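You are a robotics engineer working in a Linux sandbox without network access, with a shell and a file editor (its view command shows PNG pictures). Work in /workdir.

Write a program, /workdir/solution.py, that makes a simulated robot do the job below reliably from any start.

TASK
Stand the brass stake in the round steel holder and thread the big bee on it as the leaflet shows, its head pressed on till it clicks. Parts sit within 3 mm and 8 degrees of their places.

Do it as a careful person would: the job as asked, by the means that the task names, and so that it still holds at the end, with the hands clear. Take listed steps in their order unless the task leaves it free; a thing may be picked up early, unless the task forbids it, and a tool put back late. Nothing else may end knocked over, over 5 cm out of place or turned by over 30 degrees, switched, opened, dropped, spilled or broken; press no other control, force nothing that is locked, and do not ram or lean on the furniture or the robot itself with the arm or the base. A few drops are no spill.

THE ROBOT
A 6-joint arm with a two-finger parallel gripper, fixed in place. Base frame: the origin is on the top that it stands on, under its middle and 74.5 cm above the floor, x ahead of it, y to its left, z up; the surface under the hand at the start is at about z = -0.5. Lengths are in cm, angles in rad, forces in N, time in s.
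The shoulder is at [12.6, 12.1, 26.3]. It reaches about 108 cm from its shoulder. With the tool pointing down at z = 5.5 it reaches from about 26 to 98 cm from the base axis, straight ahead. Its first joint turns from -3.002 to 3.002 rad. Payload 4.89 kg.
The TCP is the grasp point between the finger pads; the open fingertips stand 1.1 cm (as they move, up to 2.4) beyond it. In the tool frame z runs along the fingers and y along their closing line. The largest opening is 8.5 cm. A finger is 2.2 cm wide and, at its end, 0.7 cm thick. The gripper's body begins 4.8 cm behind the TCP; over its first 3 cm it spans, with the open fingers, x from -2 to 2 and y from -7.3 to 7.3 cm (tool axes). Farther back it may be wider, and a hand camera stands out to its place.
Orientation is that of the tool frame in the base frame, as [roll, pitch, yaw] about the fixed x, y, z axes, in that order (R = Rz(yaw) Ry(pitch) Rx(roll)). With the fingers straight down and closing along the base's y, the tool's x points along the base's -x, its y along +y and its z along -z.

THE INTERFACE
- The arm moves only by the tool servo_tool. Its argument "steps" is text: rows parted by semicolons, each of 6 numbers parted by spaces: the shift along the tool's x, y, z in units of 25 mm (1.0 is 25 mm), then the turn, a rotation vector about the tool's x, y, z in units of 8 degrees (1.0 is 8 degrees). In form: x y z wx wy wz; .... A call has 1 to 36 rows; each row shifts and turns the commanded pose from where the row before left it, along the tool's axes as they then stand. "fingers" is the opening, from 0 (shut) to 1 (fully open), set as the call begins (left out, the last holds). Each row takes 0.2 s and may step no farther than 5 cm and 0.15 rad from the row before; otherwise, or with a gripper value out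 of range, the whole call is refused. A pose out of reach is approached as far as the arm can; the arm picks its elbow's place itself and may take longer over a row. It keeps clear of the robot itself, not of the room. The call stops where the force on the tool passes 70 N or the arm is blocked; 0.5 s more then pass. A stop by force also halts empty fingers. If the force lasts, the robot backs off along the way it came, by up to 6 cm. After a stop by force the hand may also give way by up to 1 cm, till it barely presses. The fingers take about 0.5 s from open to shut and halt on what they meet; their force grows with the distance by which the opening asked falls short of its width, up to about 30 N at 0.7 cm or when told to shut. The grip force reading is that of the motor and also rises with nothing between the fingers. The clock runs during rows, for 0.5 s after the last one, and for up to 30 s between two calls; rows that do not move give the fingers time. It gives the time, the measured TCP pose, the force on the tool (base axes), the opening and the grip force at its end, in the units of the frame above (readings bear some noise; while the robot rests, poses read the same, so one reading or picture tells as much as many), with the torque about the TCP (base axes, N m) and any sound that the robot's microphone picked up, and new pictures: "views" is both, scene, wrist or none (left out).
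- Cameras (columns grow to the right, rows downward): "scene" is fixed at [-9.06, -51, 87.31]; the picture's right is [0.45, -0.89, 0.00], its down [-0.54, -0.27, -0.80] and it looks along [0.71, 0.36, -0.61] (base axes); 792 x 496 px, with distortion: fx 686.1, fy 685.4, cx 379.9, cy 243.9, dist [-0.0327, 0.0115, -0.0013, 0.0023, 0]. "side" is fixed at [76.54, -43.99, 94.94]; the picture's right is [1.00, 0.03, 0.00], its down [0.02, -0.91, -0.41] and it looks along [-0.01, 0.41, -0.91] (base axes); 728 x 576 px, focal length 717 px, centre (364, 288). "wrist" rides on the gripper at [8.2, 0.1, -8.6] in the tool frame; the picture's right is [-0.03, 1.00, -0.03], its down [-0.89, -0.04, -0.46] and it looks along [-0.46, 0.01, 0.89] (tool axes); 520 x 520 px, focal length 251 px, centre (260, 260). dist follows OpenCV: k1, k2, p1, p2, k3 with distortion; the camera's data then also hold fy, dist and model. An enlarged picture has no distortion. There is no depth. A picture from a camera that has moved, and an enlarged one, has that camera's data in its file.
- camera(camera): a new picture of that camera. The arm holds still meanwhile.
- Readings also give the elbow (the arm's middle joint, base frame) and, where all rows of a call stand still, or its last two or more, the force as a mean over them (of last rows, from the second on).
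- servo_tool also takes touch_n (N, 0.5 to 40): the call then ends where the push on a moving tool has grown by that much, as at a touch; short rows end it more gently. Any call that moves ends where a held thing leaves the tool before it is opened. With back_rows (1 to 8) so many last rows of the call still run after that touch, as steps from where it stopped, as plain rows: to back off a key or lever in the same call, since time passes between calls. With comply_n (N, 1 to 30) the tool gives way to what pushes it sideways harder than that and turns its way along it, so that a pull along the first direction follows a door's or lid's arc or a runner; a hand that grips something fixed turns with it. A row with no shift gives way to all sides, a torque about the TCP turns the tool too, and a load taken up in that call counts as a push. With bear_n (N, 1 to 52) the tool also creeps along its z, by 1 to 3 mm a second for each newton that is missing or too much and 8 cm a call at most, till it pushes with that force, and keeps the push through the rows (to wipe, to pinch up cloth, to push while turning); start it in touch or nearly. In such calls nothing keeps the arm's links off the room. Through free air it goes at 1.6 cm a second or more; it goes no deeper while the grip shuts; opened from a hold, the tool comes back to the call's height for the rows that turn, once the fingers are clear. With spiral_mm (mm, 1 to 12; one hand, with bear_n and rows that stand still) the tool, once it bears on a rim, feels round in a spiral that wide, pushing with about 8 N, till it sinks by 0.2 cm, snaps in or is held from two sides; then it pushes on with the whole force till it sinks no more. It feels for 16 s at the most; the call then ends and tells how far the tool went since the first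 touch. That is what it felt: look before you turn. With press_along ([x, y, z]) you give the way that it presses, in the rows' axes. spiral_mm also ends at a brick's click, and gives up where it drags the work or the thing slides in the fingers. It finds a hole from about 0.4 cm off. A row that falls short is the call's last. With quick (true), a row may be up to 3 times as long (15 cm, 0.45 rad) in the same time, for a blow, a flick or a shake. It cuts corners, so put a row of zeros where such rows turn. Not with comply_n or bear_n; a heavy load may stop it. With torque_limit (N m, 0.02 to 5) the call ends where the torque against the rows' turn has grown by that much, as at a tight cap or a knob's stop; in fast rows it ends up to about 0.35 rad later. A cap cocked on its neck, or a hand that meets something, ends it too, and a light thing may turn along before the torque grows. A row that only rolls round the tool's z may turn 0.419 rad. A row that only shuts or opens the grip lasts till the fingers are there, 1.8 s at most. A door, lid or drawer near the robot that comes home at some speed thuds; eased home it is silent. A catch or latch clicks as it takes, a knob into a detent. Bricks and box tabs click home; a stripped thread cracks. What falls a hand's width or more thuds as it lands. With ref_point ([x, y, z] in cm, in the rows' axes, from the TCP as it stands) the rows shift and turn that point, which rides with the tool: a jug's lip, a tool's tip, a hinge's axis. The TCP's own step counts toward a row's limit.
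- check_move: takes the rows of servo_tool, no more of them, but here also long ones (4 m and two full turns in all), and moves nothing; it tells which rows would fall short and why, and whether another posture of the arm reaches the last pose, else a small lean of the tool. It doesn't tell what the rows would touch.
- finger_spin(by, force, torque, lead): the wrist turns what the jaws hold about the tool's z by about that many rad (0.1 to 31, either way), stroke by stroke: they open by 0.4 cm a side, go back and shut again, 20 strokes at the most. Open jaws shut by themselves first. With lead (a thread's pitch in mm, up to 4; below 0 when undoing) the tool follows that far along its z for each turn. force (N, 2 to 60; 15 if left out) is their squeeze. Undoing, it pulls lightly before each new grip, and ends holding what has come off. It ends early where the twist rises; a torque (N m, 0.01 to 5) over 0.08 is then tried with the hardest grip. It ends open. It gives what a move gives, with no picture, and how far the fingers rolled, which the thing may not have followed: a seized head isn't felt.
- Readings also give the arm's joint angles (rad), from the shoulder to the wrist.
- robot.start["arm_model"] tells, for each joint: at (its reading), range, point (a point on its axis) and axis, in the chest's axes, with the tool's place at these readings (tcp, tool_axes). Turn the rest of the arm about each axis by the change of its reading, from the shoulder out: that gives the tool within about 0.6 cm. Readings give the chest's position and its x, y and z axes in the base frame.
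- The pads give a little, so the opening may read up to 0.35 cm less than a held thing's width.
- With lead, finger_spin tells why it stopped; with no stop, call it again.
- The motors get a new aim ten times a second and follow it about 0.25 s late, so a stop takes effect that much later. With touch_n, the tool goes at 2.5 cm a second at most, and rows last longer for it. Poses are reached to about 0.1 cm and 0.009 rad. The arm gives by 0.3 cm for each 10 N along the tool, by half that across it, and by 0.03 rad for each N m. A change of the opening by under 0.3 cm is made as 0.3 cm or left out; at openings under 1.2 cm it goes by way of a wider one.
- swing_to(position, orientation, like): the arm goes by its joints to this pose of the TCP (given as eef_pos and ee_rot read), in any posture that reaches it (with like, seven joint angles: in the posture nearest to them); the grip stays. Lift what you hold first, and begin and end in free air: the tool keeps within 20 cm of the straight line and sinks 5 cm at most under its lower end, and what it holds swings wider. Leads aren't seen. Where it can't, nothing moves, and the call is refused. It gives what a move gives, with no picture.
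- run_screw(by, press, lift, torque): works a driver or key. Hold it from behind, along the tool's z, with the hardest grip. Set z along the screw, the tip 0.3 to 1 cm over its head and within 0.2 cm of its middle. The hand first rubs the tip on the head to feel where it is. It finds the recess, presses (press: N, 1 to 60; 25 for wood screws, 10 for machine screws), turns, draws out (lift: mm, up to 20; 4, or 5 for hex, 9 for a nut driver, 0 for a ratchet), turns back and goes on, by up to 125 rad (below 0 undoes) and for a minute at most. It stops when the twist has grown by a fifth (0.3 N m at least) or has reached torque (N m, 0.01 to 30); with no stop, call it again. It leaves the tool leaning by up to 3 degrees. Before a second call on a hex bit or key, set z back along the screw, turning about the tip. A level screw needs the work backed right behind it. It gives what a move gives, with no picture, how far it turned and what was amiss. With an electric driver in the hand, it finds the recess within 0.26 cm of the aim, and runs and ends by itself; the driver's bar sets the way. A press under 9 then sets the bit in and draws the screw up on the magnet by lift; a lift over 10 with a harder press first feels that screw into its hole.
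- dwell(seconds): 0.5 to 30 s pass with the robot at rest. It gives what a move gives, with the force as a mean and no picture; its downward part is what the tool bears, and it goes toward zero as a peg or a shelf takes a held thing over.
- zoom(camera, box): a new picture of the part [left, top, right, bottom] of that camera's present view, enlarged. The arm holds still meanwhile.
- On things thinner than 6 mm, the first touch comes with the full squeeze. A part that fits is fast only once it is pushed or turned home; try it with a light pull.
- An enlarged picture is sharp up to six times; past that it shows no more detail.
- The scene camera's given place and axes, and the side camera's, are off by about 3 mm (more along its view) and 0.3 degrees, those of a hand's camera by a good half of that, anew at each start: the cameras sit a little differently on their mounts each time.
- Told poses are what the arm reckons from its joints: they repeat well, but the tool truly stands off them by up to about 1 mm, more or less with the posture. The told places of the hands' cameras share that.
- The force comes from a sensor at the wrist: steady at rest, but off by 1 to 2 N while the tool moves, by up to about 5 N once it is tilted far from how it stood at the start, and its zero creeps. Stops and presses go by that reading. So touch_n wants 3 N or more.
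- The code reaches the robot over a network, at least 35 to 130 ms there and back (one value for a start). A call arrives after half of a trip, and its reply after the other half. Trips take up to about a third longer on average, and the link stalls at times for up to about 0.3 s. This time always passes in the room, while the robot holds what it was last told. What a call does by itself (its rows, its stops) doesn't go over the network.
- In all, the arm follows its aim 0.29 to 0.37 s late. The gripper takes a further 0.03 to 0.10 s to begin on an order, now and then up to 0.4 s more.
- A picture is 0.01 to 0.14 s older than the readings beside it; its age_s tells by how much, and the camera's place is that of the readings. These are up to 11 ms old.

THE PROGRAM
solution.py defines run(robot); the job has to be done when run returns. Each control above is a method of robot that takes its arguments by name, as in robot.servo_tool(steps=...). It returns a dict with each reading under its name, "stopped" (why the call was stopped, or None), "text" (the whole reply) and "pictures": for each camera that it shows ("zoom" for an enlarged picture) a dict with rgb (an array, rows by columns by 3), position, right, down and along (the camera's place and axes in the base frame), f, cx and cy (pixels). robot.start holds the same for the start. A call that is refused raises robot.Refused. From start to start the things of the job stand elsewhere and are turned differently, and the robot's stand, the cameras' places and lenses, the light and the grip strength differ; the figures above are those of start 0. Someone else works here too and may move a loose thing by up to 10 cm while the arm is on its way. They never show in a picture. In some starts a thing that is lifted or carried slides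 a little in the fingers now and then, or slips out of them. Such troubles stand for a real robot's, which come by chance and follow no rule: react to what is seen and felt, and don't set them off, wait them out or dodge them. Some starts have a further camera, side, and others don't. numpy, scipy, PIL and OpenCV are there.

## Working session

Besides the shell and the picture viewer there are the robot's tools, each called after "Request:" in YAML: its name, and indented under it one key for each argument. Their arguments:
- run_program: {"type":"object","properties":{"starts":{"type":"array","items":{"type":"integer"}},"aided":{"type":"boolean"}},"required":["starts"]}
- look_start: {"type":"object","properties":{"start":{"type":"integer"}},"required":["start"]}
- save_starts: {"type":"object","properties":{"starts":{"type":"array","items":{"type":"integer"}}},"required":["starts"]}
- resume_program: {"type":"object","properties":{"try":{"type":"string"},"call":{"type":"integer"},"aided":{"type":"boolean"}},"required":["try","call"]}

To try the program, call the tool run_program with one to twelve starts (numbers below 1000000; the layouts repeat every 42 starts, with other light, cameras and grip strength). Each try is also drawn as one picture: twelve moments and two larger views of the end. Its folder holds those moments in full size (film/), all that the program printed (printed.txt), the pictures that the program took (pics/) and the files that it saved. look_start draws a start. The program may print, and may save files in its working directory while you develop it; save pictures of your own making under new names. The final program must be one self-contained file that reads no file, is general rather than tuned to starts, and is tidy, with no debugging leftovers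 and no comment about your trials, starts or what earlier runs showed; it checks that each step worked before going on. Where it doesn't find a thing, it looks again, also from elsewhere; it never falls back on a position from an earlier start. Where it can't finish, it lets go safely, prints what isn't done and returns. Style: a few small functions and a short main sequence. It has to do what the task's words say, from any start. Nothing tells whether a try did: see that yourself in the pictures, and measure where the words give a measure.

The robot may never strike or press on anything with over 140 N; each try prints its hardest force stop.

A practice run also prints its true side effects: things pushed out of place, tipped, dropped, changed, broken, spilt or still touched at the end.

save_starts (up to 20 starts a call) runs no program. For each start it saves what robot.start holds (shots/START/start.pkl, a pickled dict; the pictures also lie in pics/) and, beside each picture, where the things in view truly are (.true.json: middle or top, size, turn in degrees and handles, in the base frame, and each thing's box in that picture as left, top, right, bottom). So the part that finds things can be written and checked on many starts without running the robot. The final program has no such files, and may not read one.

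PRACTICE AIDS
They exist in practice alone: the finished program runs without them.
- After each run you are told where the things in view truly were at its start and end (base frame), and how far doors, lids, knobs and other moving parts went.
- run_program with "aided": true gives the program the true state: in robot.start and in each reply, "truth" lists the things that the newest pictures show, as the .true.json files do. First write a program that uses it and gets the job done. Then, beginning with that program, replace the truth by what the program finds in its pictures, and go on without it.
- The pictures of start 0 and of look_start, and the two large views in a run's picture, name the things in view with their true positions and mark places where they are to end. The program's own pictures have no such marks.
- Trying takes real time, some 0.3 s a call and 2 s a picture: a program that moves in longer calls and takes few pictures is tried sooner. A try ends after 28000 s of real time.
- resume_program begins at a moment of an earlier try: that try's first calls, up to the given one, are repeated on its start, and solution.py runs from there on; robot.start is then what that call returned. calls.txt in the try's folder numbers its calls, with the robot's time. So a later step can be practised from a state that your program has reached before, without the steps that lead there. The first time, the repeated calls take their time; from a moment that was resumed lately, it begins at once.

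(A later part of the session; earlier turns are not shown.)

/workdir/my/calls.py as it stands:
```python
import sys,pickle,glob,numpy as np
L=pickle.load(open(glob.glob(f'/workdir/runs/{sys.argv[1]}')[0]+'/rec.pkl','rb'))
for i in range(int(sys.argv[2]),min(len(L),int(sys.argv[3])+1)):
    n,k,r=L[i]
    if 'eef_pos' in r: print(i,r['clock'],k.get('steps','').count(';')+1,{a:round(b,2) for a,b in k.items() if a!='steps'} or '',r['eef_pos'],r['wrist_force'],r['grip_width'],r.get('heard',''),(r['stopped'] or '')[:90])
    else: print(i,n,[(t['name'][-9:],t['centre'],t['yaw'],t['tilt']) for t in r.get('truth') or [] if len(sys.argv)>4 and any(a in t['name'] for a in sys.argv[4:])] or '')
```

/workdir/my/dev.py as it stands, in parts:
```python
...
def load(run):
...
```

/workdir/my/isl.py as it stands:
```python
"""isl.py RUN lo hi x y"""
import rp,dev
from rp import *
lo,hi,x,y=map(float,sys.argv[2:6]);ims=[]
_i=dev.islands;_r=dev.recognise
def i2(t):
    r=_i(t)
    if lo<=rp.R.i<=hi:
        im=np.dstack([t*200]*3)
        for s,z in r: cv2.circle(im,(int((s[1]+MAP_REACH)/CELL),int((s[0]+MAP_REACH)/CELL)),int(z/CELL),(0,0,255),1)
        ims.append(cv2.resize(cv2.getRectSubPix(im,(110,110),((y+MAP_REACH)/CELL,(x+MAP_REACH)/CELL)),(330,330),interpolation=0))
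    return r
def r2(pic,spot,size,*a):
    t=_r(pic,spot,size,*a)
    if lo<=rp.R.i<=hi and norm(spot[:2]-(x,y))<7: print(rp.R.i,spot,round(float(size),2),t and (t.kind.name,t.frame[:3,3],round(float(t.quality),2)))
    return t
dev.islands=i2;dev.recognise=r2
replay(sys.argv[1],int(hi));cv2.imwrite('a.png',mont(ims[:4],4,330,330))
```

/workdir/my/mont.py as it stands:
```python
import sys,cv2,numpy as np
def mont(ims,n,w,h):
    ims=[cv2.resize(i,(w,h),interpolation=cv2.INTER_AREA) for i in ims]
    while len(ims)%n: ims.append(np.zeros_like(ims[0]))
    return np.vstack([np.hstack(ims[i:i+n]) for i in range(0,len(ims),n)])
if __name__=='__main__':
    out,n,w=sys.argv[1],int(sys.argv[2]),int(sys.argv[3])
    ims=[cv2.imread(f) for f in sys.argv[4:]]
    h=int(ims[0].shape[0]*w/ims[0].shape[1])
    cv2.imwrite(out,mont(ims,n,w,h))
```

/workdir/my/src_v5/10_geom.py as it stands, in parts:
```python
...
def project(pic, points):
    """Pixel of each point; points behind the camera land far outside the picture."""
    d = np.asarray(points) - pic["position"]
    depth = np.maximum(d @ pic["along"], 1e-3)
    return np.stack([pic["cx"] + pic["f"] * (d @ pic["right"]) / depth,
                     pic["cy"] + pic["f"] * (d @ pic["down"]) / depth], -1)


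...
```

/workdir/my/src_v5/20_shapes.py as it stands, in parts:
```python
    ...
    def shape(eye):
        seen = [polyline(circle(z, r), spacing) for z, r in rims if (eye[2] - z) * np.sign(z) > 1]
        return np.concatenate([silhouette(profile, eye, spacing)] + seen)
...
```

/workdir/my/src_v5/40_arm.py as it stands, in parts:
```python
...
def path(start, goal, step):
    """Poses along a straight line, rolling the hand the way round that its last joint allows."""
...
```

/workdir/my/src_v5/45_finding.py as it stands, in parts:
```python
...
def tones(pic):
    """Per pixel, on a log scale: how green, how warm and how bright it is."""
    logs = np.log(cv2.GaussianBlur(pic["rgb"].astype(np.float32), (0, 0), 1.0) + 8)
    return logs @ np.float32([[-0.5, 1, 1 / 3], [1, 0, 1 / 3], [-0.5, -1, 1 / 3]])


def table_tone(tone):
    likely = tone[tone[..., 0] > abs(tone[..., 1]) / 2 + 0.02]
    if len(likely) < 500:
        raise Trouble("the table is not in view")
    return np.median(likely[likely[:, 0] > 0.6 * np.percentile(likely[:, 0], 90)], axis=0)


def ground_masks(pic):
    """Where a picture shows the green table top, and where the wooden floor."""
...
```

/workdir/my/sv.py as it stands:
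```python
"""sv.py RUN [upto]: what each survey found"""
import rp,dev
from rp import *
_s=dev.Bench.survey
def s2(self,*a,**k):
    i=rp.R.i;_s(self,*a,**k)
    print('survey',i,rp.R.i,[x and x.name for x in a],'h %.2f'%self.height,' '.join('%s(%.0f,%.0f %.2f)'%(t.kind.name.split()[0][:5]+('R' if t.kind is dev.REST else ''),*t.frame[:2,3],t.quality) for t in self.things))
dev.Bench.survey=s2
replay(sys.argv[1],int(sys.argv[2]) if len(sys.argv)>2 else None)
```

View /workdir/my/b.png

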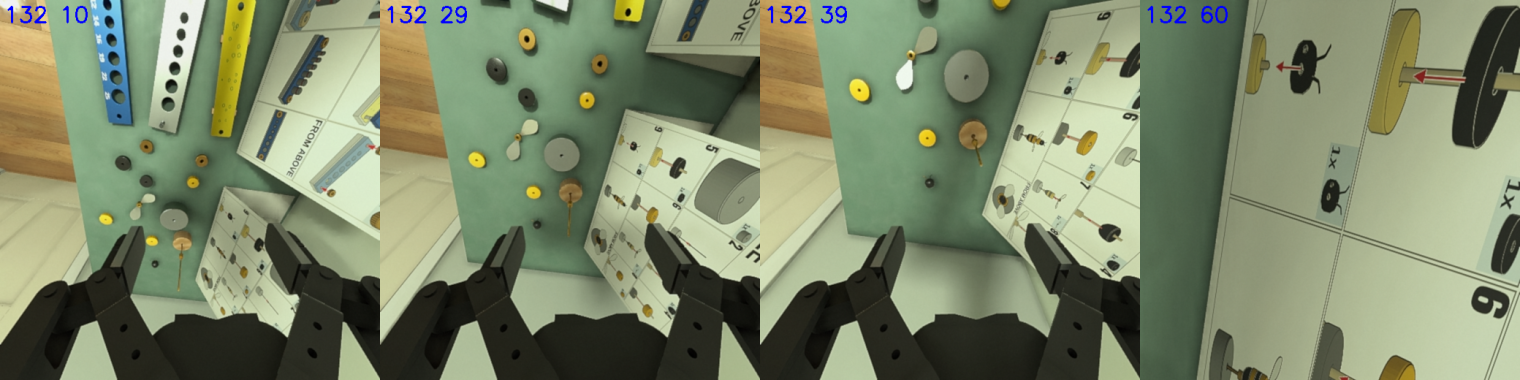

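View /workdir/my/a.png

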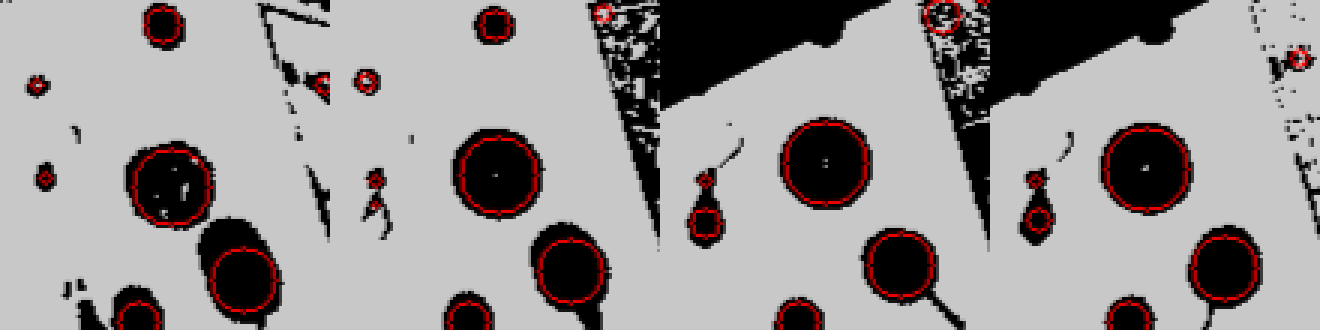

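```bash
cd /workdir/my; cat dev.py; ls ../runs | wc -l; du -sh ../runs; ls ../runs/*/rec.pkl | wc -l; python calls.py 028_start132 64 71; ls ../shots/0 ../shots/0/pics
```

```text
import glob,pickle,json,os,sys,time
for f in sorted(glob.glob(os.environ.get('SRC','/workdir/src')+'/*.py')): exec(compile(open(f).read(),f,'exec'))
np.set_printoptions(precision=3,suppress=True,linewidth=200)
from mont import mont
def draw(pic,shape,frame,im=None,col=(0,0,255),k=1):
    if im is None: im=cv2.resize(pic['rgb'][...,::-1].copy(),None,fx=k,fy=k,interpolation=cv2.INTER_CUBIC)
    for p in seen_outline(pic,shape,frame)[1]: cv2.circle(im,tuple(np.round(((p+.5)*k-.5)*16).astype(int)),16,col,-1,cv2.LINE_AA,4)
    return im
def tool_of(d):
    T=np.eye(4);T[:3,:3]=Rotation.from_euler('xyz',d['ee_rot']).as_matrix();T[:3,3]=d['eef_pos'];return T
def oldlog(r):
    L=pickle.load(open(glob.glob(f'/workdir/runs/{r:03d}_*/log.pkl')[0],'rb'))
    for e in L:
        T=np.eye(4);T[:3,:3]=e['R'];T[:3,3]=e['pos'];e['T']=T
    return L
def truth(s):
    out={}
    for f in glob.glob(f'/workdir/shots/{s}/pics/*.true.json'):
        for t in json.load(open(f))['things']: out[(t['name'],tuple(t['centre']))]=t
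    return list(out.values())
def start(s): return pickle.load(open(f'/workdir/shots/{s}/start.pkl','rb'))
def load(run):
    d=glob.glob(f'/workdir/runs/{run}')[0]; L=pickle.load(open(d+'/rec.pkl','rb'))
    for name,kw,r in L:
        for c,p in r['pictures'].items(): p['dir']=d
    Z=sorted(glob.glob(d+'/pics/*_zoom.png'),key=lambda f:int(os.path.basename(f).split('_')[0])); zs=[r['pictures']['zoom'] for n,k,r in L if n=='zoom']
    for p,f in zip(zs,Z[len(Z)-len(zs):]): p['rgb']=cv2.imread(f)[...,::-1].copy(); p['file']=f
    for c,p in L[0][2]['pictures'].items(): p['rgb']=cv2.imread(sorted(glob.glob(d+f'/pics/*_{c}.png'))[0])[...,::-1].copy()
    for n,k,r in L:
        if n=='camera':
            for c,p in r['pictures'].items(): p['rgb']=cv2.imread(sorted(glob.glob(d+f'/pics/*_{c}.png'))[0])[...,::-1].copy()
    return L
class Replay:
    class Refused(Exception): pass
    class End(BaseException): pass
    def __init__(s,run): s.L=load(run); s.i=0; s.start=s.L[0][2]; s.truth=s.start.get('truth')
    def __getattr__(s,name):
        def f(**kw):
            s.i+=1
            if s.i>=len(s.L) or s.L[s.i][0]!=name: raise s.End(f'{s.i} {name}')
            if s.L[s.i][2]['pictures']: s.truth=s.L[s.i][2].get('truth')
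            return s.L[s.i][2]
        return f
def hand_angles(tool):
    return wrap(bearing(tool[:3, 1]) + np.pi / 2), np.arctan2(tool[2, 0], -tool[2, 2])


103
4.1G	../runs
86
64 zoom 
65 zoom 
66 zoom 
67 87.1 5  [77.78, 44.08, 31.03] [0.7, -0.6, 0.3] 8.52  
68 90.5 13 {'fingers': 0.24} [72.59, 41.56, 5.16] [2.8, -21.3, 36.3] 1.8  
69 91.9 36 {'touch_n': 4} [72.65, 41.42, 5.05] [-0.3, -3.2, 4.9] 2.0  stopped in row 4: the force on the tool changed by as much as was asked; the commanded pos
70 94.2 8  [72.67, 41.65, 31.01] [0.2, 0.4, -0.1] 2.0  
71 97.8 14 {'fingers': 1.0} [48.28, 16.41, 31.01] [0.4, 0.6, 0.0] 8.52  
../shots/0:
pics
start.pkl

../shots/0/pics:
000_scene.json
000_scene.png
000_scene.true.json
000_side.json
000_side.png
000_side.true.json
000_wrist.json
000_wrist.png
000_wrist.true.json
```

```bash
cd /workdir/my; cat > wide.py <<'E'
"""collect the wide survey pictures of all recorded runs -> wide.pkl (file names only)"""
from dev import *
out={}
for d in sorted(glob.glob('/workdir/runs/*')):
    s=int(d.split('start')[1]);ps=[]
    for j in sorted(glob.glob(d+'/pics/*_zoom.json'),key=lambda f:int(os.path.basename(f).split('_')[0])):
        m=json.load(open(j))
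        if not ps and len(out)==0 and 0: print(m)
        f=m.get('f') or m.get('fx')
        im=cv2.imread(j[:-4]+'png') if f<420 else None
        if im is not None and f/im.shape[0]<0.52: ps.append((j[:-4]+'png',m))
    if len(ps)>=4: out[s]=ps
pickle.dump(out,open('wide.pkl','wb'));print(len(out),sorted(out));print(ps[0])
E
python wide.py
```

```text
61 [1, 3, 4, 5, 6, 7, 8, 9, 11, 12, 13, 14, 15, 16, 18, 19, 20, 21, 22, 24, 25, 26, 27, 28, 29, 30, 31, 32, 33, 34, 36, 37, 38, 39, 40, 41, 100, 101, 102, 103, 104, 105, 106, 107, 108, 109, 110, 111, 126, 127, 128, 129, 130, 131, 132, 133, 134, 135, 136, 138, 50001]
('/workdir/runs/028_start138/pics/011_zoom.png', {'position': [49.2, -5.45, 38.39], 'right': [0.1736, 0.9834, 0.0538], 'down': [0.8515, -0.1773, 0.4935], 'along': [0.4948, -0.0399, -0.8681], 'f': 238.5, 'cx': 260.0, 'cy': 260.0, 'age_s': 0.045})
```

```bash
cd /workdir/my; cat > tn.py <<'E'
from dev import *
W=pickle.load(open('wide.pkl','rb'))
rows=[]
for s,ps in sorted(W.items()):
    r=[]
    for f,m in ps[:4]:
        pic=dict(rgb=cv2.imread(f)[...,::-1]);t=tones(pic);tt=table_tone(t)
        body=np.median(t[450:515,215:305].reshape(-1,3),0)
        br=t[(t[...,2]>tt[2]+0.3)&(abs(t[...,1]-tt[1])<0.3)&(t[...,2]<5.45)]
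        r.append(np.r_[tt,body,np.median(br,0),np.percentile(br[:,0],90)])
    r=np.array(r);rows.append((s,r))
for s,r in sorted(rows,key=lambda x:x[1][:,0].mean()):
    m=np.nanmedian(r,0)
    print('%6d table g %.3f(%.3f-%.3f) w %.2f b %.2f | body g %.3f w %.2f b %.2f | white g %.3f w %.2f | diff %.3f thr-white %.3f'%(s,m[0],r[:,0].min(),r[:,0].max(),*m[1:8],m[0]-m[6],0.55*m[0]-m[6]))
E
python tn.py
```

```text
    16 table g 0.098(0.097-0.099) w 0.09 b 4.58 | body g -0.040 w 0.23 b 3.63 | white g -0.048 w 0.17 | diff 0.146 thr-white 0.102
     7 table g 0.099(0.098-0.100) w 0.06 b 4.53 | body g -0.009 w 0.23 b 3.76 | white g -0.023 w 0.16 | diff 0.121 thr-white 0.077
    26 table g 0.100(0.097-0.102) w -0.08 b 4.79 | body g 0.007 w 0.14 b 3.64 | white g -0.021 w 0.09 | diff 0.121 thr-white 0.076
   102 table g 0.103(0.102-0.105) w -0.06 b 4.60 | body g -0.008 w 0.09 b 3.70 | white g -0.031 w 0.03 | diff 0.134 thr-white 0.088
    36 table g 0.118(0.115-0.119) w -0.10 b 4.61 | body g 0.034 w 0.08 b 3.63 | white g 0.008 w 0.02 | diff 0.109 thr-white 0.056
   126 table g 0.132(0.127-0.133) w -0.08 b 4.56 | body g -0.006 w 0.15 b 3.65 | white g -0.019 w 0.10 | diff 0.150 thr-white 0.091
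   107 table g 0.132(0.128-0.134) w 0.03 b 4.56 | body g 0.020 w 0.21 b 3.71 | white g 0.009 w 0.16 | diff 0.123 thr-white 0.064
    24 table g 0.132(0.132-0.136) w -0.01 b 4.55 | body g 0.010 w 0.21 b 3.68 | white g 0.003 w 0.11 | diff 0.130 thr-white 0.070
   136 table g 0.133(0.133-0.137) w -0.19 b 4.75 | body g 0.039 w 0.10 b 3.66 | white g 0.010 w 0.01 | diff 0.124 thr-white 0.064
 50001 table g 0.136(0.136-0.142) w 0.08 b 4.97 | body g 0.016 w 0.29 b 3.90 | white g 0.029 w 0.19 | diff 0.108 thr-white 0.046
     4 table g 0.140(0.137-0.143) w 0.07 b 4.73 | body g -0.004 w 0.22 b 3.64 | white g -0.023 w 0.15 | diff 0.163 thr-white 0.100
   135 table g 0.140(0.139-0.143) w -0.14 b 4.54 | body g 0.026 w 0.08 b 3.64 | white g 0.022 w 0.06 | diff 0.117 thr-white 0.055
     8 table g 0.141(0.140-0.143) w 0.07 b 4.83 | body g 0.022 w 0.18 b 3.74 | white g 0.014 w 0.13 | diff 0.127 thr-white 0.063
    40 table g 0.146(0.145-0.148) w -0.05 b 4.67 | body g 0.014 w 0.20 b 3.69 | white g 0.002 w 0.13 | diff 0.144 thr-white 0.079
    27 table g 0.148(0.146-0.148) w 0.01 b 4.69 | body g 0.024 w 0.13 b 4.05 | white g -0.008 w 0.10 | diff 0.155 thr-white 0.089
    30 table g 0.149(0.147-0.151) w -0.02 b 4.77 | body g 0.036 w 0.21 b 3.62 | white g 0.037 w 0.12 | diff 0.112 thr-white 0.045
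    15 table g 0.154(0.152-0.154) w 0.02 b 4.46 | body g 0.037 w 0.17 b 3.71 | white g 0.014 w 0.07 | diff 0.139 thr-white 0.070
    29 table g 0.154(0.153-0.156) w 0.04 b 5.08 | body g 0.000 w 0.07 b 5.08 | white g -0.012 w 0.17 | diff 0.166 thr-white 0.097
    11 table g 0.155(0.153-0.158) w 0.15 b 4.74 | body g -0.023 w 0.19 b 3.66 | white g -0.057 w 0.15 | diff 0.211 thr-white 0.142
   101 table g 0.161(0.158-0.163) w 0.07 b 4.43 | body g 0.042 w 0.26 b 3.57 | white g 0.033 w 0.16 | diff 0.129 thr-white 0.056
   104 table g 0.161(0.161-0.163) w -0.06 b 4.61 | body g 0.046 w 0.17 b 3.46 | white g 0.037 w 0.08 | diff 0.124 thr-white 0.052
     6 table g 0.162(0.159-0.165) w -0.07 b 4.70 | body g 0.044 w 0.18 b 3.62 | white g 0.024 w 0.11 | diff 0.138 thr-white 0.065
    14 table g 0.167(0.165-0.170) w -0.00 b 4.77 | body g 0.011 w 0.15 b 3.72 | white g 0.013 w 0.08 | diff 0.154 thr-white 0.079
    39 table g 0.170(0.169-0.173) w -0.03 b 4.43 | body g 0.023 w 0.14 b 3.56 | white g 0.017 w 0.08 | diff 0.153 thr-white 0.077
   109 table g 0.173(0.172-0.176) w 0.01 b 4.55 | body g 0.052 w 0.21 b 3.58 | white g 0.046 w 0.16 | diff 0.127 thr-white 0.049
    41 table g 0.174(0.173-0.175) w 0.04 b 4.54 | body g 0.033 w 0.18 b 3.68 | white g -0.001 w 0.12 | diff 0.175 thr-white 0.097
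   129 table g 0.174(0.173-0.176) w -0.05 b 4.78 | body g -0.010 w 0.10 b 3.73 | white g -0.017 w 0.04 | diff 0.191 thr-white 0.112
    12 table g 0.180(0.178-0.182) w -0.06 b 4.48 | body g 0.002 w 0.06 b 3.50 | white g -0.003 w -0.02 | diff 0.183 thr-white 0.102
   131 table g 0.181(0.179-0.184) w 0.04 b 4.72 | body g 0.021 w 0.20 b 3.73 | white g 0.004 w 0.14 | diff 0.177 thr-white 0.095
   108 table g 0.184(0.184-0.185) w 0.01 b 4.67 | body g 0.019 w 0.15 b 3.65 | white g -0.006 w 0.10 | diff 0.190 thr-white 0.107
   128 table g 0.185(0.181-0.188) w 0.05 b 4.52 | body g 0.001 w 0.15 b 5.17 | white g 0.032 w 0.20 | diff 0.153 thr-white 0.069
   105 table g 0.185(0.185-0.186) w 0.08 b 4.68 | body g 0.032 w 0.17 b 3.82 | white g 0.031 w 0.13 | diff 0.154 thr-white 0.071
   138 table g 0.191(0.189-0.193) w -0.03 b 4.66 | body g 0.030 w 0.17 b 3.62 | white g 0.026 w 0.08 | diff 0.165 thr-white 0.079
    33 table g 0.199(0.199-0.202) w -0.02 b 4.73 | body g 0.103 w 0.22 b 3.66 | white g 0.100 w 0.13 | diff 0.100 thr-white 0.010
    13 table g 0.202(0.201-0.203) w 0.15 b 4.68 | body g 0.065 w 0.25 b 5.28 | white g 0.063 w 0.25 | diff 0.138 thr-white 0.048
    38 table g 0.204(0.202-0.207) w 0.05 b 4.63 | body g 0.076 w 0.23 b 3.51 | white g 0.067 w 0.14 | diff 0.137 thr-white 0.045
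    37 table g 0.204(0.203-0.206) w -0.14 b 4.77 | body g 0.048 w 0.01 b 3.67 | white g 0.038 w -0.03 | diff 0.166 thr-white 0.074
   133 table g 0.205(0.203-0.206) w -0.08 b 4.64 | body g 0.088 w 0.11 b 3.72 | white g 0.083 w 0.06 | diff 0.122 thr-white 0.030
    31 table g 0.206(0.205-0.208) w -0.08 b 4.56 | body g 0.068 w 0.04 b 3.68 | white g 0.054 w 0.00 | diff 0.152 thr-white 0.059
   111 table g 0.208(0.203-0.210) w 0.03 b 4.72 | body g 0.068 w 0.20 b 5.20 | white g 0.079 w 0.20 | diff 0.129 thr-white 0.036
   127 table g 0.208(0.206-0.210) w 0.16 b 4.66 | body g 0.035 w 0.30 b 3.59 | white g 0.017 w 0.24 | diff 0.191 thr-white 0.098
   110 table g 0.209(0.206-0.210) w -0.02 b 4.55 | body g 0.036 w 0.13 b 3.62 | white g 0.047 w 0.05 | diff 0.162 thr-white 0.068
     3 table g 0.211(0.210-0.212) w 0.15 b 4.50 | body g 0.008 w 0.24 b 3.70 | white g -0.014 w 0.16 | diff 0.225 thr-white 0.130
   106 table g 0.218(0.217-0.220) w -0.10 b 4.67 | body g 0.060 w 0.02 b 3.78 | white g 0.054 w -0.03 | diff 0.165 thr-white 0.066
    25 table g 0.220(0.216-0.222) w -0.03 b 4.70 | body g 0.009 w 0.12 b 3.72 | white g 0.010 w 0.07 | diff 0.210 thr-white 0.111
   103 table g 0.220(0.220-0.222) w -0.03 b 4.57 | body g 0.059 w 0.10 b 3.69 | white g 0.047 w 0.05 | diff 0.173 thr-white 0.074
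    28 table g 0.221(0.220-0.223) w 0.10 b 4.90 | body g 0.064 w 0.23 b 3.85 | white g 0.057 w 0.19 | diff 0.164 thr-white 0.064
   100 table g 0.222(0.219-0.224) w -0.03 b 4.67 | body g 0.032 w 0.09 b 4.81 | white g 0.032 w 0.09 | diff 0.190 thr-white 0.090
    20 table g 0.222(0.221-0.223) w -0.22 b 4.64 | body g 0.098 w 0.02 b 3.56 | white g 0.083 w -0.07 | diff 0.139 thr-white 0.039
     1 table g 0.223(0.222-0.227) w 0.04 b 4.47 | body g 0.040 w 0.26 b 3.54 | white g 0.043 w 0.19 | diff 0.181 thr-white 0.080
    32 table g 0.228(0.225-0.230) w -0.04 b 4.51 | body g 0.048 w 0.14 b 3.60 | white g 0.039 w 0.09 | diff 0.189 thr-white 0.086
    19 table g 0.228(0.227-0.232) w -0.08 b 4.60 | body g 0.095 w 0.12 b 3.67 | white g 0.097 w 0.07 | diff 0.131 thr-white 0.029
   132 table g 0.232(0.226-0.235) w 0.03 b 4.85 | body g 0.131 w 0.20 b 3.69 | white g 0.125 w 0.13 | diff 0.108 thr-white 0.003
    22 table g 0.237(0.234-0.240) w 0.07 b 4.57 | body g 0.058 w 0.26 b 3.67 | white g 0.036 w 0.14 | diff 0.201 thr-white 0.095
     9 table g 0.239(0.238-0.242) w 0.01 b 4.80 | body g 0.048 w 0.17 b 3.68 | white g 0.033 w 0.11 | diff 0.206 thr-white 0.099
    18 table g 0.250(0.247-0.253) w 0.03 b 4.67 | body g 0.055 w 0.16 b 3.65 | white g 0.040 w 0.05 | diff 0.210 thr-white 0.098
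    21 table g 0.258(0.256-0.259) w -0.02 b 4.58 | body g 0.051 w 0.08 b 3.83 | white g 0.037 w 0.03 | diff 0.221 thr-white 0.105
   134 table g 0.261(0.259-0.263) w 0.05 b 4.58 | body g 0.079 w 0.27 b 3.57 | white g 0.070 w 0.15 | diff 0.191 thr-white 0.074
    34 table g 0.262(0.261-0.265) w -0.01 b 4.53 | body g 0.043 w 0.13 b 4.74 | white g 0.047 w 0.13 | diff 0.215 thr-white 0.097
     5 table g 0.267(0.256-0.270) w -0.05 b 4.73 | body g 0.088 w 0.23 b 3.73 | white g 0.071 w 0.13 | diff 0.195 thr-white 0.075
   130 table g 0.282(0.280-0.284) w -0.05 b 4.72 | body g 0.067 w 0.10 b 3.71 | white g 0.062 w 0.03 | diff 0.220 thr-white 0.093
```

View /workdir/my/m_scene_0.png

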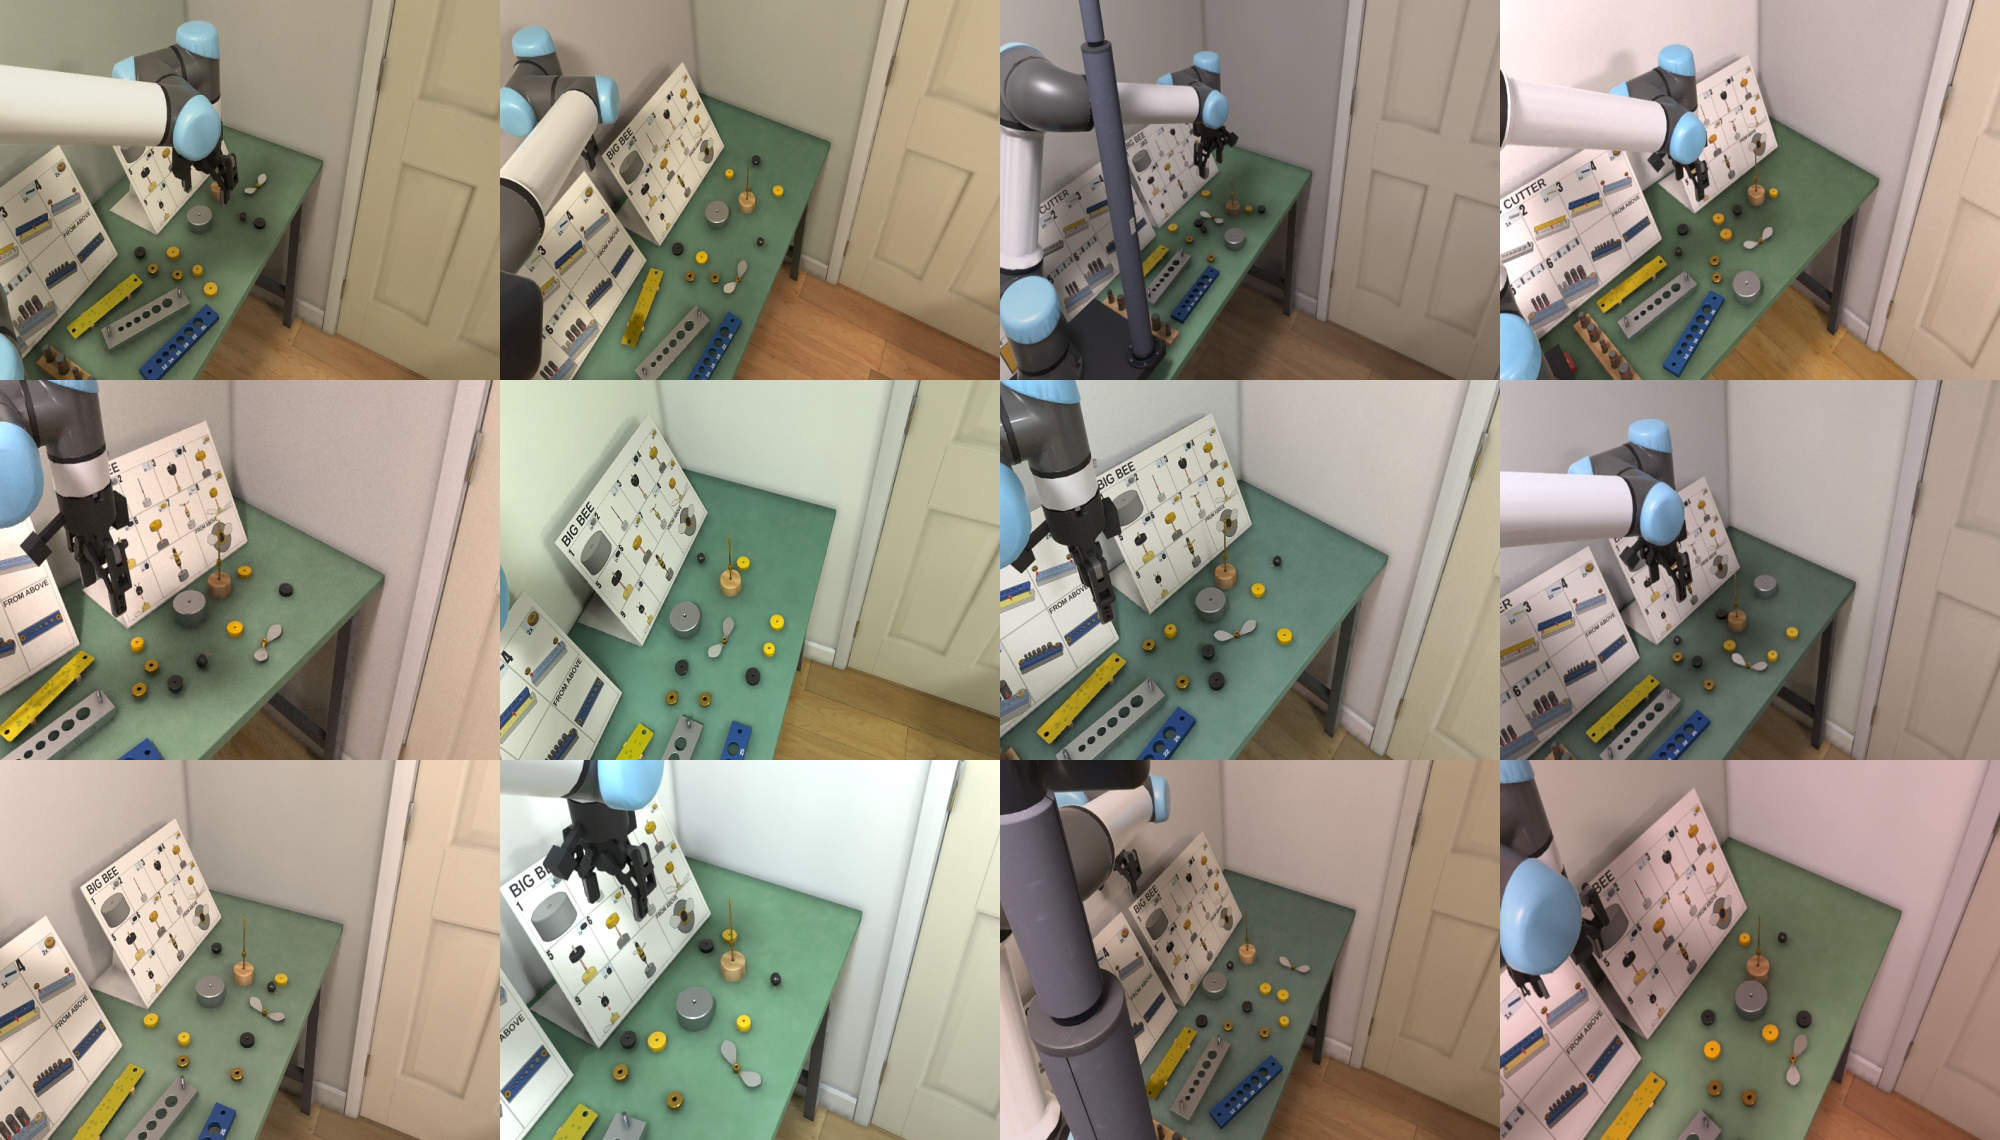

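```bash
cd /workdir/my; cat > tn2.py <<'E'
from dev import *
def table_tone2(tone):
    pale = tone[(abs(tone[..., 1] - np.percentile(tone[..., 1], 30)) < 0.22) & (tone[..., 2] < 5.4)]
    grey, green = np.percentile(pale[:, 0], (15, 97))
    for _ in range(3):
        greener = pale[:, 0] > (grey + green) / 2
        grey, green = np.median(pale[~greener, 0]), np.median(pale[greener, 0])
    return (grey + green) / 2, np.median(pale[greener, 1]),grey,green
def gm2(pic):
    tone=tones(pic);thr,warm,grey,green=table_tone2(tone)
    return np.uint8((tone[..., 0] > thr) & (abs(tone[..., 1] - warm) < 0.27)&(tone[..., 2] < 5.4)),grey,green
if __name__=='__main__':
    W=pickle.load(open('wide.pkl','rb'))
    if sys.argv[1]=='w': F=[(s,f) for s,ps in W.items() for f,m in ps[:8]]
    else:
        F={int(f.split('/')[3]):f for f in glob.glob('/workdir/shots/*/pics/000_scene.png')}
        F.update({int(f.split('/')[3].split('start')[1]):f for f in glob.glob('/workdir/runs/*/pics/000_scene.png')});F=list(F.items())
    res=[]
    for s,f in F:
        rgb=cv2.imread(f)[...,::-1];a=ground_masks(dict(rgb=rgb))[0];b,grey,green=gm2(dict(rgb=rgb))
        io=[]
        for g in ((1,0.9,1),(0.9,1,0.9),(0.85,0.92,1),(1,0.92,0.85)):
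            c=gm2(dict(rgb=np.uint8(rgb*np.array(g))))[0];io.append((c&b).sum()/(c|b).sum())
        res.append(((a&b).sum()/(a|b).sum(),min(io),s,f,grey,green))
    res.sort()
    for r in res[:12]: print('%.2f %.2f %d %s %.3f %.3f'%r)
    print('casts',sorted(round(r[1],2) for r in res)[:10],'gaps',sorted(round(float(r[5]-r[4]),3) for r in res)[:10],len(res))
    ims=[];seen=set()
    for r in res:
        if r[2] in seen: continue
        seen.add(r[2]);im=cv2.imread(r[3]);a=ground_masks(dict(rgb=im[...,::-1]))[0];b=gm2(dict(rgb=im[...,::-1]))[0]
        ims+=[im,np.dstack([b*255,b*255,a*255])]
        if len(ims)>=12: break
    cv2.imwrite('a.png',mont(ims,6,320,320 if sys.argv[1]=='w' else 240))
E
python tn2.py w; cp a.png b.png; python tn2.py s
```

```text
0.42 1.00 132 /workdir/runs/028_start132/pics/066_zoom.png 0.127 0.236
0.43 1.00 132 /workdir/runs/028_start132/pics/011_zoom.png 0.127 0.231
0.52 1.00 132 /workdir/runs/028_start132/pics/047_zoom.png 0.127 0.237
0.54 0.99 132 /workdir/runs/028_start132/pics/088_zoom.png 0.124 0.231
0.55 1.00 132 /workdir/runs/028_start132/pics/035_zoom.png 0.128 0.236
0.56 1.00 132 /workdir/runs/028_start132/pics/138_zoom.png 0.128 0.237
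0.59 1.00 132 /workdir/runs/028_start132/pics/112_zoom.png 0.127 0.237
0.63 1.00 132 /workdir/runs/028_start132/pics/125_zoom.png 0.127 0.240
0.68 1.00 33 /workdir/runs/023_start33/pics/037_zoom.png 0.099 0.200
0.70 1.00 33 /workdir/runs/023_start33/pics/205_zoom.png 0.101 0.199
0.73 1.00 33 /workdir/runs/023_start33/pics/030_zoom.png 0.100 0.203
0.78 0.71 50001 /workdir/runs/020_start50001/pics/015_zoom.png 0.010 0.135
casts [np.float64(0.71), np.float64(0.82), np.float64(0.95), np.float64(0.97), np.float64(0.97), np.float64(0.97), np.float64(0.97), np.float64(0.98), np.float64(0.98), np.float64(0.98)] gaps [0.098, 0.098, 0.098, 0.099, 0.1, 0.1, 0.101, 0.101, 0.101, 0.102] 408
0.20 1.00 132 /workdir/runs/028_start132/pics/000_scene.png 0.126 0.234
0.84 0.92 40 /workdir/runs/026_start40/pics/000_scene.png 0.021 0.162
0.90 1.00 33 /workdir/runs/023_start33/pics/000_scene.png 0.098 0.203
0.91 0.98 19 /workdir/runs/021_start19/pics/000_scene.png 0.093 0.227
0.94 0.99 136 /workdir/runs/028_start136/pics/000_scene.png 0.003 0.128
0.95 0.98 106 /workdir/runs/027_start106/pics/000_scene.png 0.032 0.199
0.96 0.97 24 /workdir/runs/022_start24/pics/000_scene.png -0.018 0.122
0.97 1.00 17 /workdir/runs/009_start17/pics/000_scene.png 0.050 0.164
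0.97 0.98 102 /workdir/runs/027_start102/pics/000_scene.png -0.021 0.098
0.97 0.99 10 /workdir/runs/013_start10/pics/000_scene.png -0.027 0.097
0.97 1.00 16 /workdir/runs/022_start16/pics/000_scene.png -0.050 0.104
0.98 0.98 129 /workdir/runs/028_start129/pics/000_scene.png -0.023 0.178
casts [np.float64(0.92), np.float64(0.97), np.float64(0.98), np.float64(0.98), np.float64(0.98), np.float64(0.98), np.float64(0.98), np.float64(0.99), np.float64(0.99), np.float64(0.99)] gaps [0.105, 0.108, 0.111, 0.113, 0.115, 0.117, 0.119, 0.122, 0.123, 0.124] 78
```

View /workdir/my/b.png

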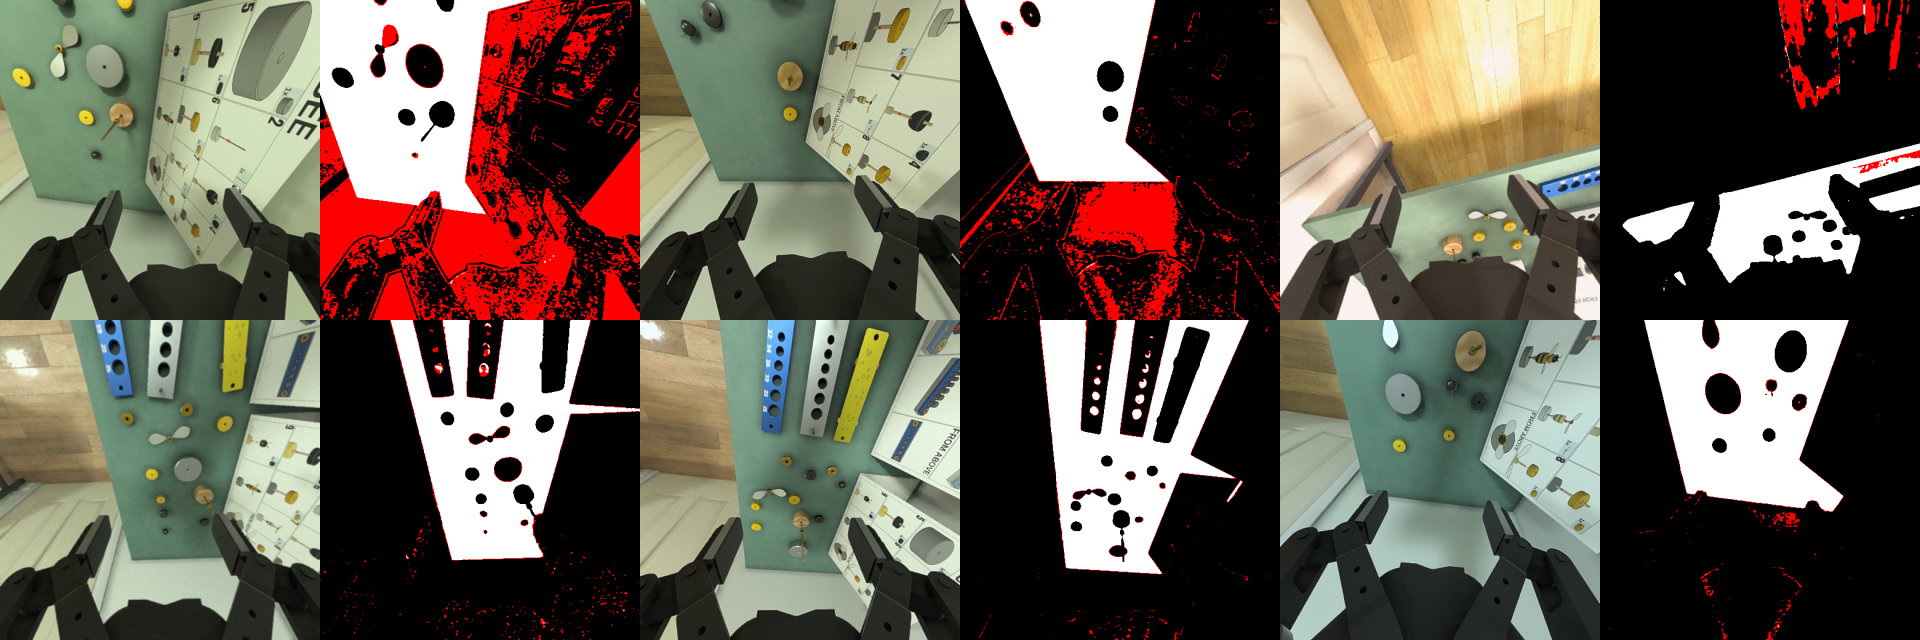

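View /workdir/my/a.png

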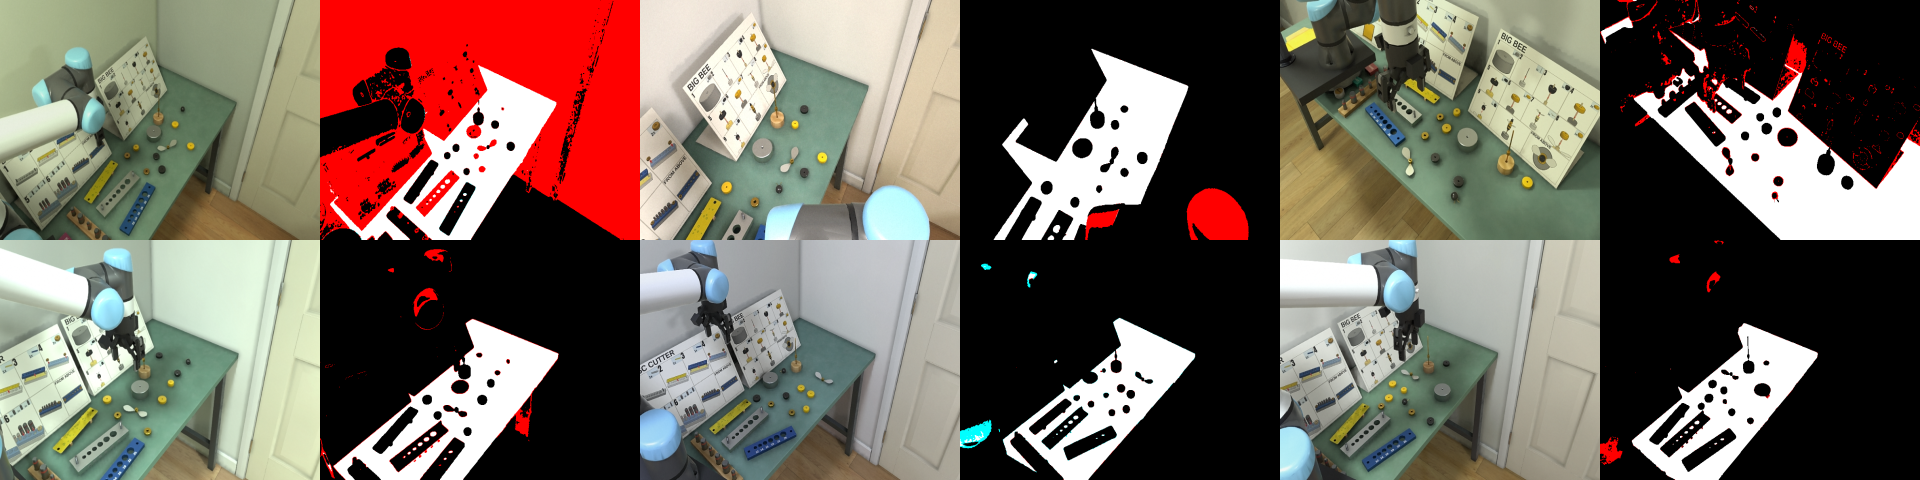

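```bash
cd /workdir/my; SRC=/workdir/my/src_v5 python sv.py 028_start131; cat ed.py
```

```text
survey 4 34 [] h -0.50 black(65,-11 0.75) thumb(56,6 0.68) thumb(58,-2 0.71) tail(63,6 0.64) holde(74,9 0.98) yello(79,-14 0.84) barre(72,-14 0.84) wings(72,-2 0.87) stakeR(86,0 0.85) stake(86,0 0.79) yello(93,-1 0.91) head(92,11 0.77)
Setback: the head slipped out of the fingers.
survey 46 73 ['stake'] h -0.31 thumb(56,6 0.63) black(65,-11 0.73) thumb(58,-2 0.62) tail(63,6 0.76) holde(74,9 0.94) yello(79,-14 0.87) barre(72,-14 0.84) wings(72,-2 0.84) stakeR(86,0 0.78) stake(86,0 0.86) yello(93,-1 0.91)
survey 73 97 ['head'] h -0.31 black(65,-11 0.77) thumb(56,6 0.65) thumb(58,-2 0.71) tail(63,6 0.54) holde(74,9 0.94) yello(79,-14 0.88) wings(72,-2 0.85) barre(72,-14 0.86) stakeR(86,0 0.96) stake(86,0 0.76) yello(93,-1 0.89)
survey 97 122 ['head'] h -0.31 black(65,-11 0.76) thumb(56,6 0.62) thumb(58,-2 0.69) tail(63,6 0.65) holde(74,9 0.96) yello(79,-14 0.83) barre(72,-14 0.81) wings(72,-2 0.88) stakeR(86,0 0.86) stake(86,0 0.80) yello(93,-1 0.91)
survey 122 150 ['head'] h -0.31 thumb(56,6 0.67) thumb(58,-2 0.60) black(65,-11 0.77) tail(63,6 0.78) holde(74,9 0.96) yello(79,-14 0.89) wings(72,-2 0.86) barre(72,-14 0.81) stakeR(86,0 0.77) stake(86,0 0.81) yello(93,-1 0.94)
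Setback: the yellow flat bead slipped out of the fingers.
survey 204 227 ['yellow flat bead'] h -0.31 black(65,-11 0.79) thumb(56,6 0.69) thumb(58,-2 0.79) holde(74,9 0.81) yello(79,-14 0.87) wings(72,-2 0.86) barre(72,-14 0.84) stakeR(86,0 0.98) yello(91,-2 0.91)
survey 332 351 ['head'] h -0.31 thumb(56,6 0.74) thumb(58,-2 0.72) holde(74,9 0.78) stakeR(86,0 0.89)
survey 351 374 ['head'] h -0.31 thumb(56,6 0.69) thumb(58,-2 0.60) holde(74,9 0.83) stakeR(86,0 0.85)
survey 374 392 ['head'] h -0.31 thumb(56,6 0.68) thumb(58,-2 0.73) holde(74,9 0.80) stakeR(86,0 0.98)
Not done: the head is not to be found. Not in place: head.
def sub(f,*pairs):
    p='/workdir/src/'+f+'.py';s=open(p).read()
    for a,b in zip(pairs[::2],pairs[1::2]):
        if isinstance(a,tuple):
            i=s.index(a[0]);j=s.index(a[1],i) if a[1] else len(s);s=s[:i]+b+s[j:]
        else:
            assert s.count(a)==1,(s.count(a),a);s=s.replace(a,b)
    open(p,'w').write(s)
```

```bash
cd /workdir/my; SRC=/workdir/my/src_v5 python isl.py 028_start131 46 73 78.2 14.5; cat > cr.py <<'E'
"""cr.py RUN lo hi x y: crops of wide pictures"""
from dev import *
L=load(sys.argv[1]);lo,hi,x,y=map(float,sys.argv[2:6]);ims=[]
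for i,(n,k,r) in enumerate(L):
    if lo<=i<=hi and n=='zoom' and k['box'][2]-k['box'][0]>500:
        p=r['pictures']['zoom'];c=project({k:np.array(v) for k,v in p.items() if k in('position','right','down','along','f','cx','cy')},(x,y,0.7))
        ims.append(cv2.resize(cv2.getRectSubPix(p['rgb'][...,::-1].copy(),(150,150),tuple(c)),(400,400),interpolation=2))
cv2.imwrite('b.png',mont(ims[:4],4,400,400))
E
python cr.py 028_start131 46 73 78.2 14.5; python calls.py 028_start131 38 47
```

```text
Setback: the head slipped out of the fingers.
62 [74.5    9.75  -0.311] 3.86 ('holder', array([73.607,  8.622,  1.423]), 0.94)
replay ended 74 servo_tool
38 63.9 11  [59.92, 13.46, 31.04] [0.3, -0.1, -0.6] 2.0  
39 67.9 16 {'fingers': 0.46} [92.04, 11.35, 7.23] [0.5, 0.0, 0.4] 3.89  
40 zoom 
41 69.6 2  [91.71, 10.64, 5.7] [0.5, 0.4, 0.8] 3.89  
42 72.0 2 {'touch_n': 5} [91.71, 10.65, 2.23] [0.2, 0.1, 0.6] 3.89  
43 73.5 2 {'fingers': 0.0} [91.72, 10.64, 2.26] [0.5, -0.1, 1.4] 2.37  
44 75.3 5  [91.65, 10.67, 5.71] [0.5, 0.6, -0.3] 2.37  
45 77.5 18  [78.48, 11.86, 9.66] [0.5, -0.4, 0.3] 0.0  stopped in row 7: the held thing left the tool; the commanded pose is now the measured one
46 79.9 8  [78.45, 11.92, 31.01] [0.2, 0.0, -0.2] 0.0  
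47 81.8 5  [78.45, 11.91, 31.0] [-0.1, 0.0, -0.1] 0.0  
```

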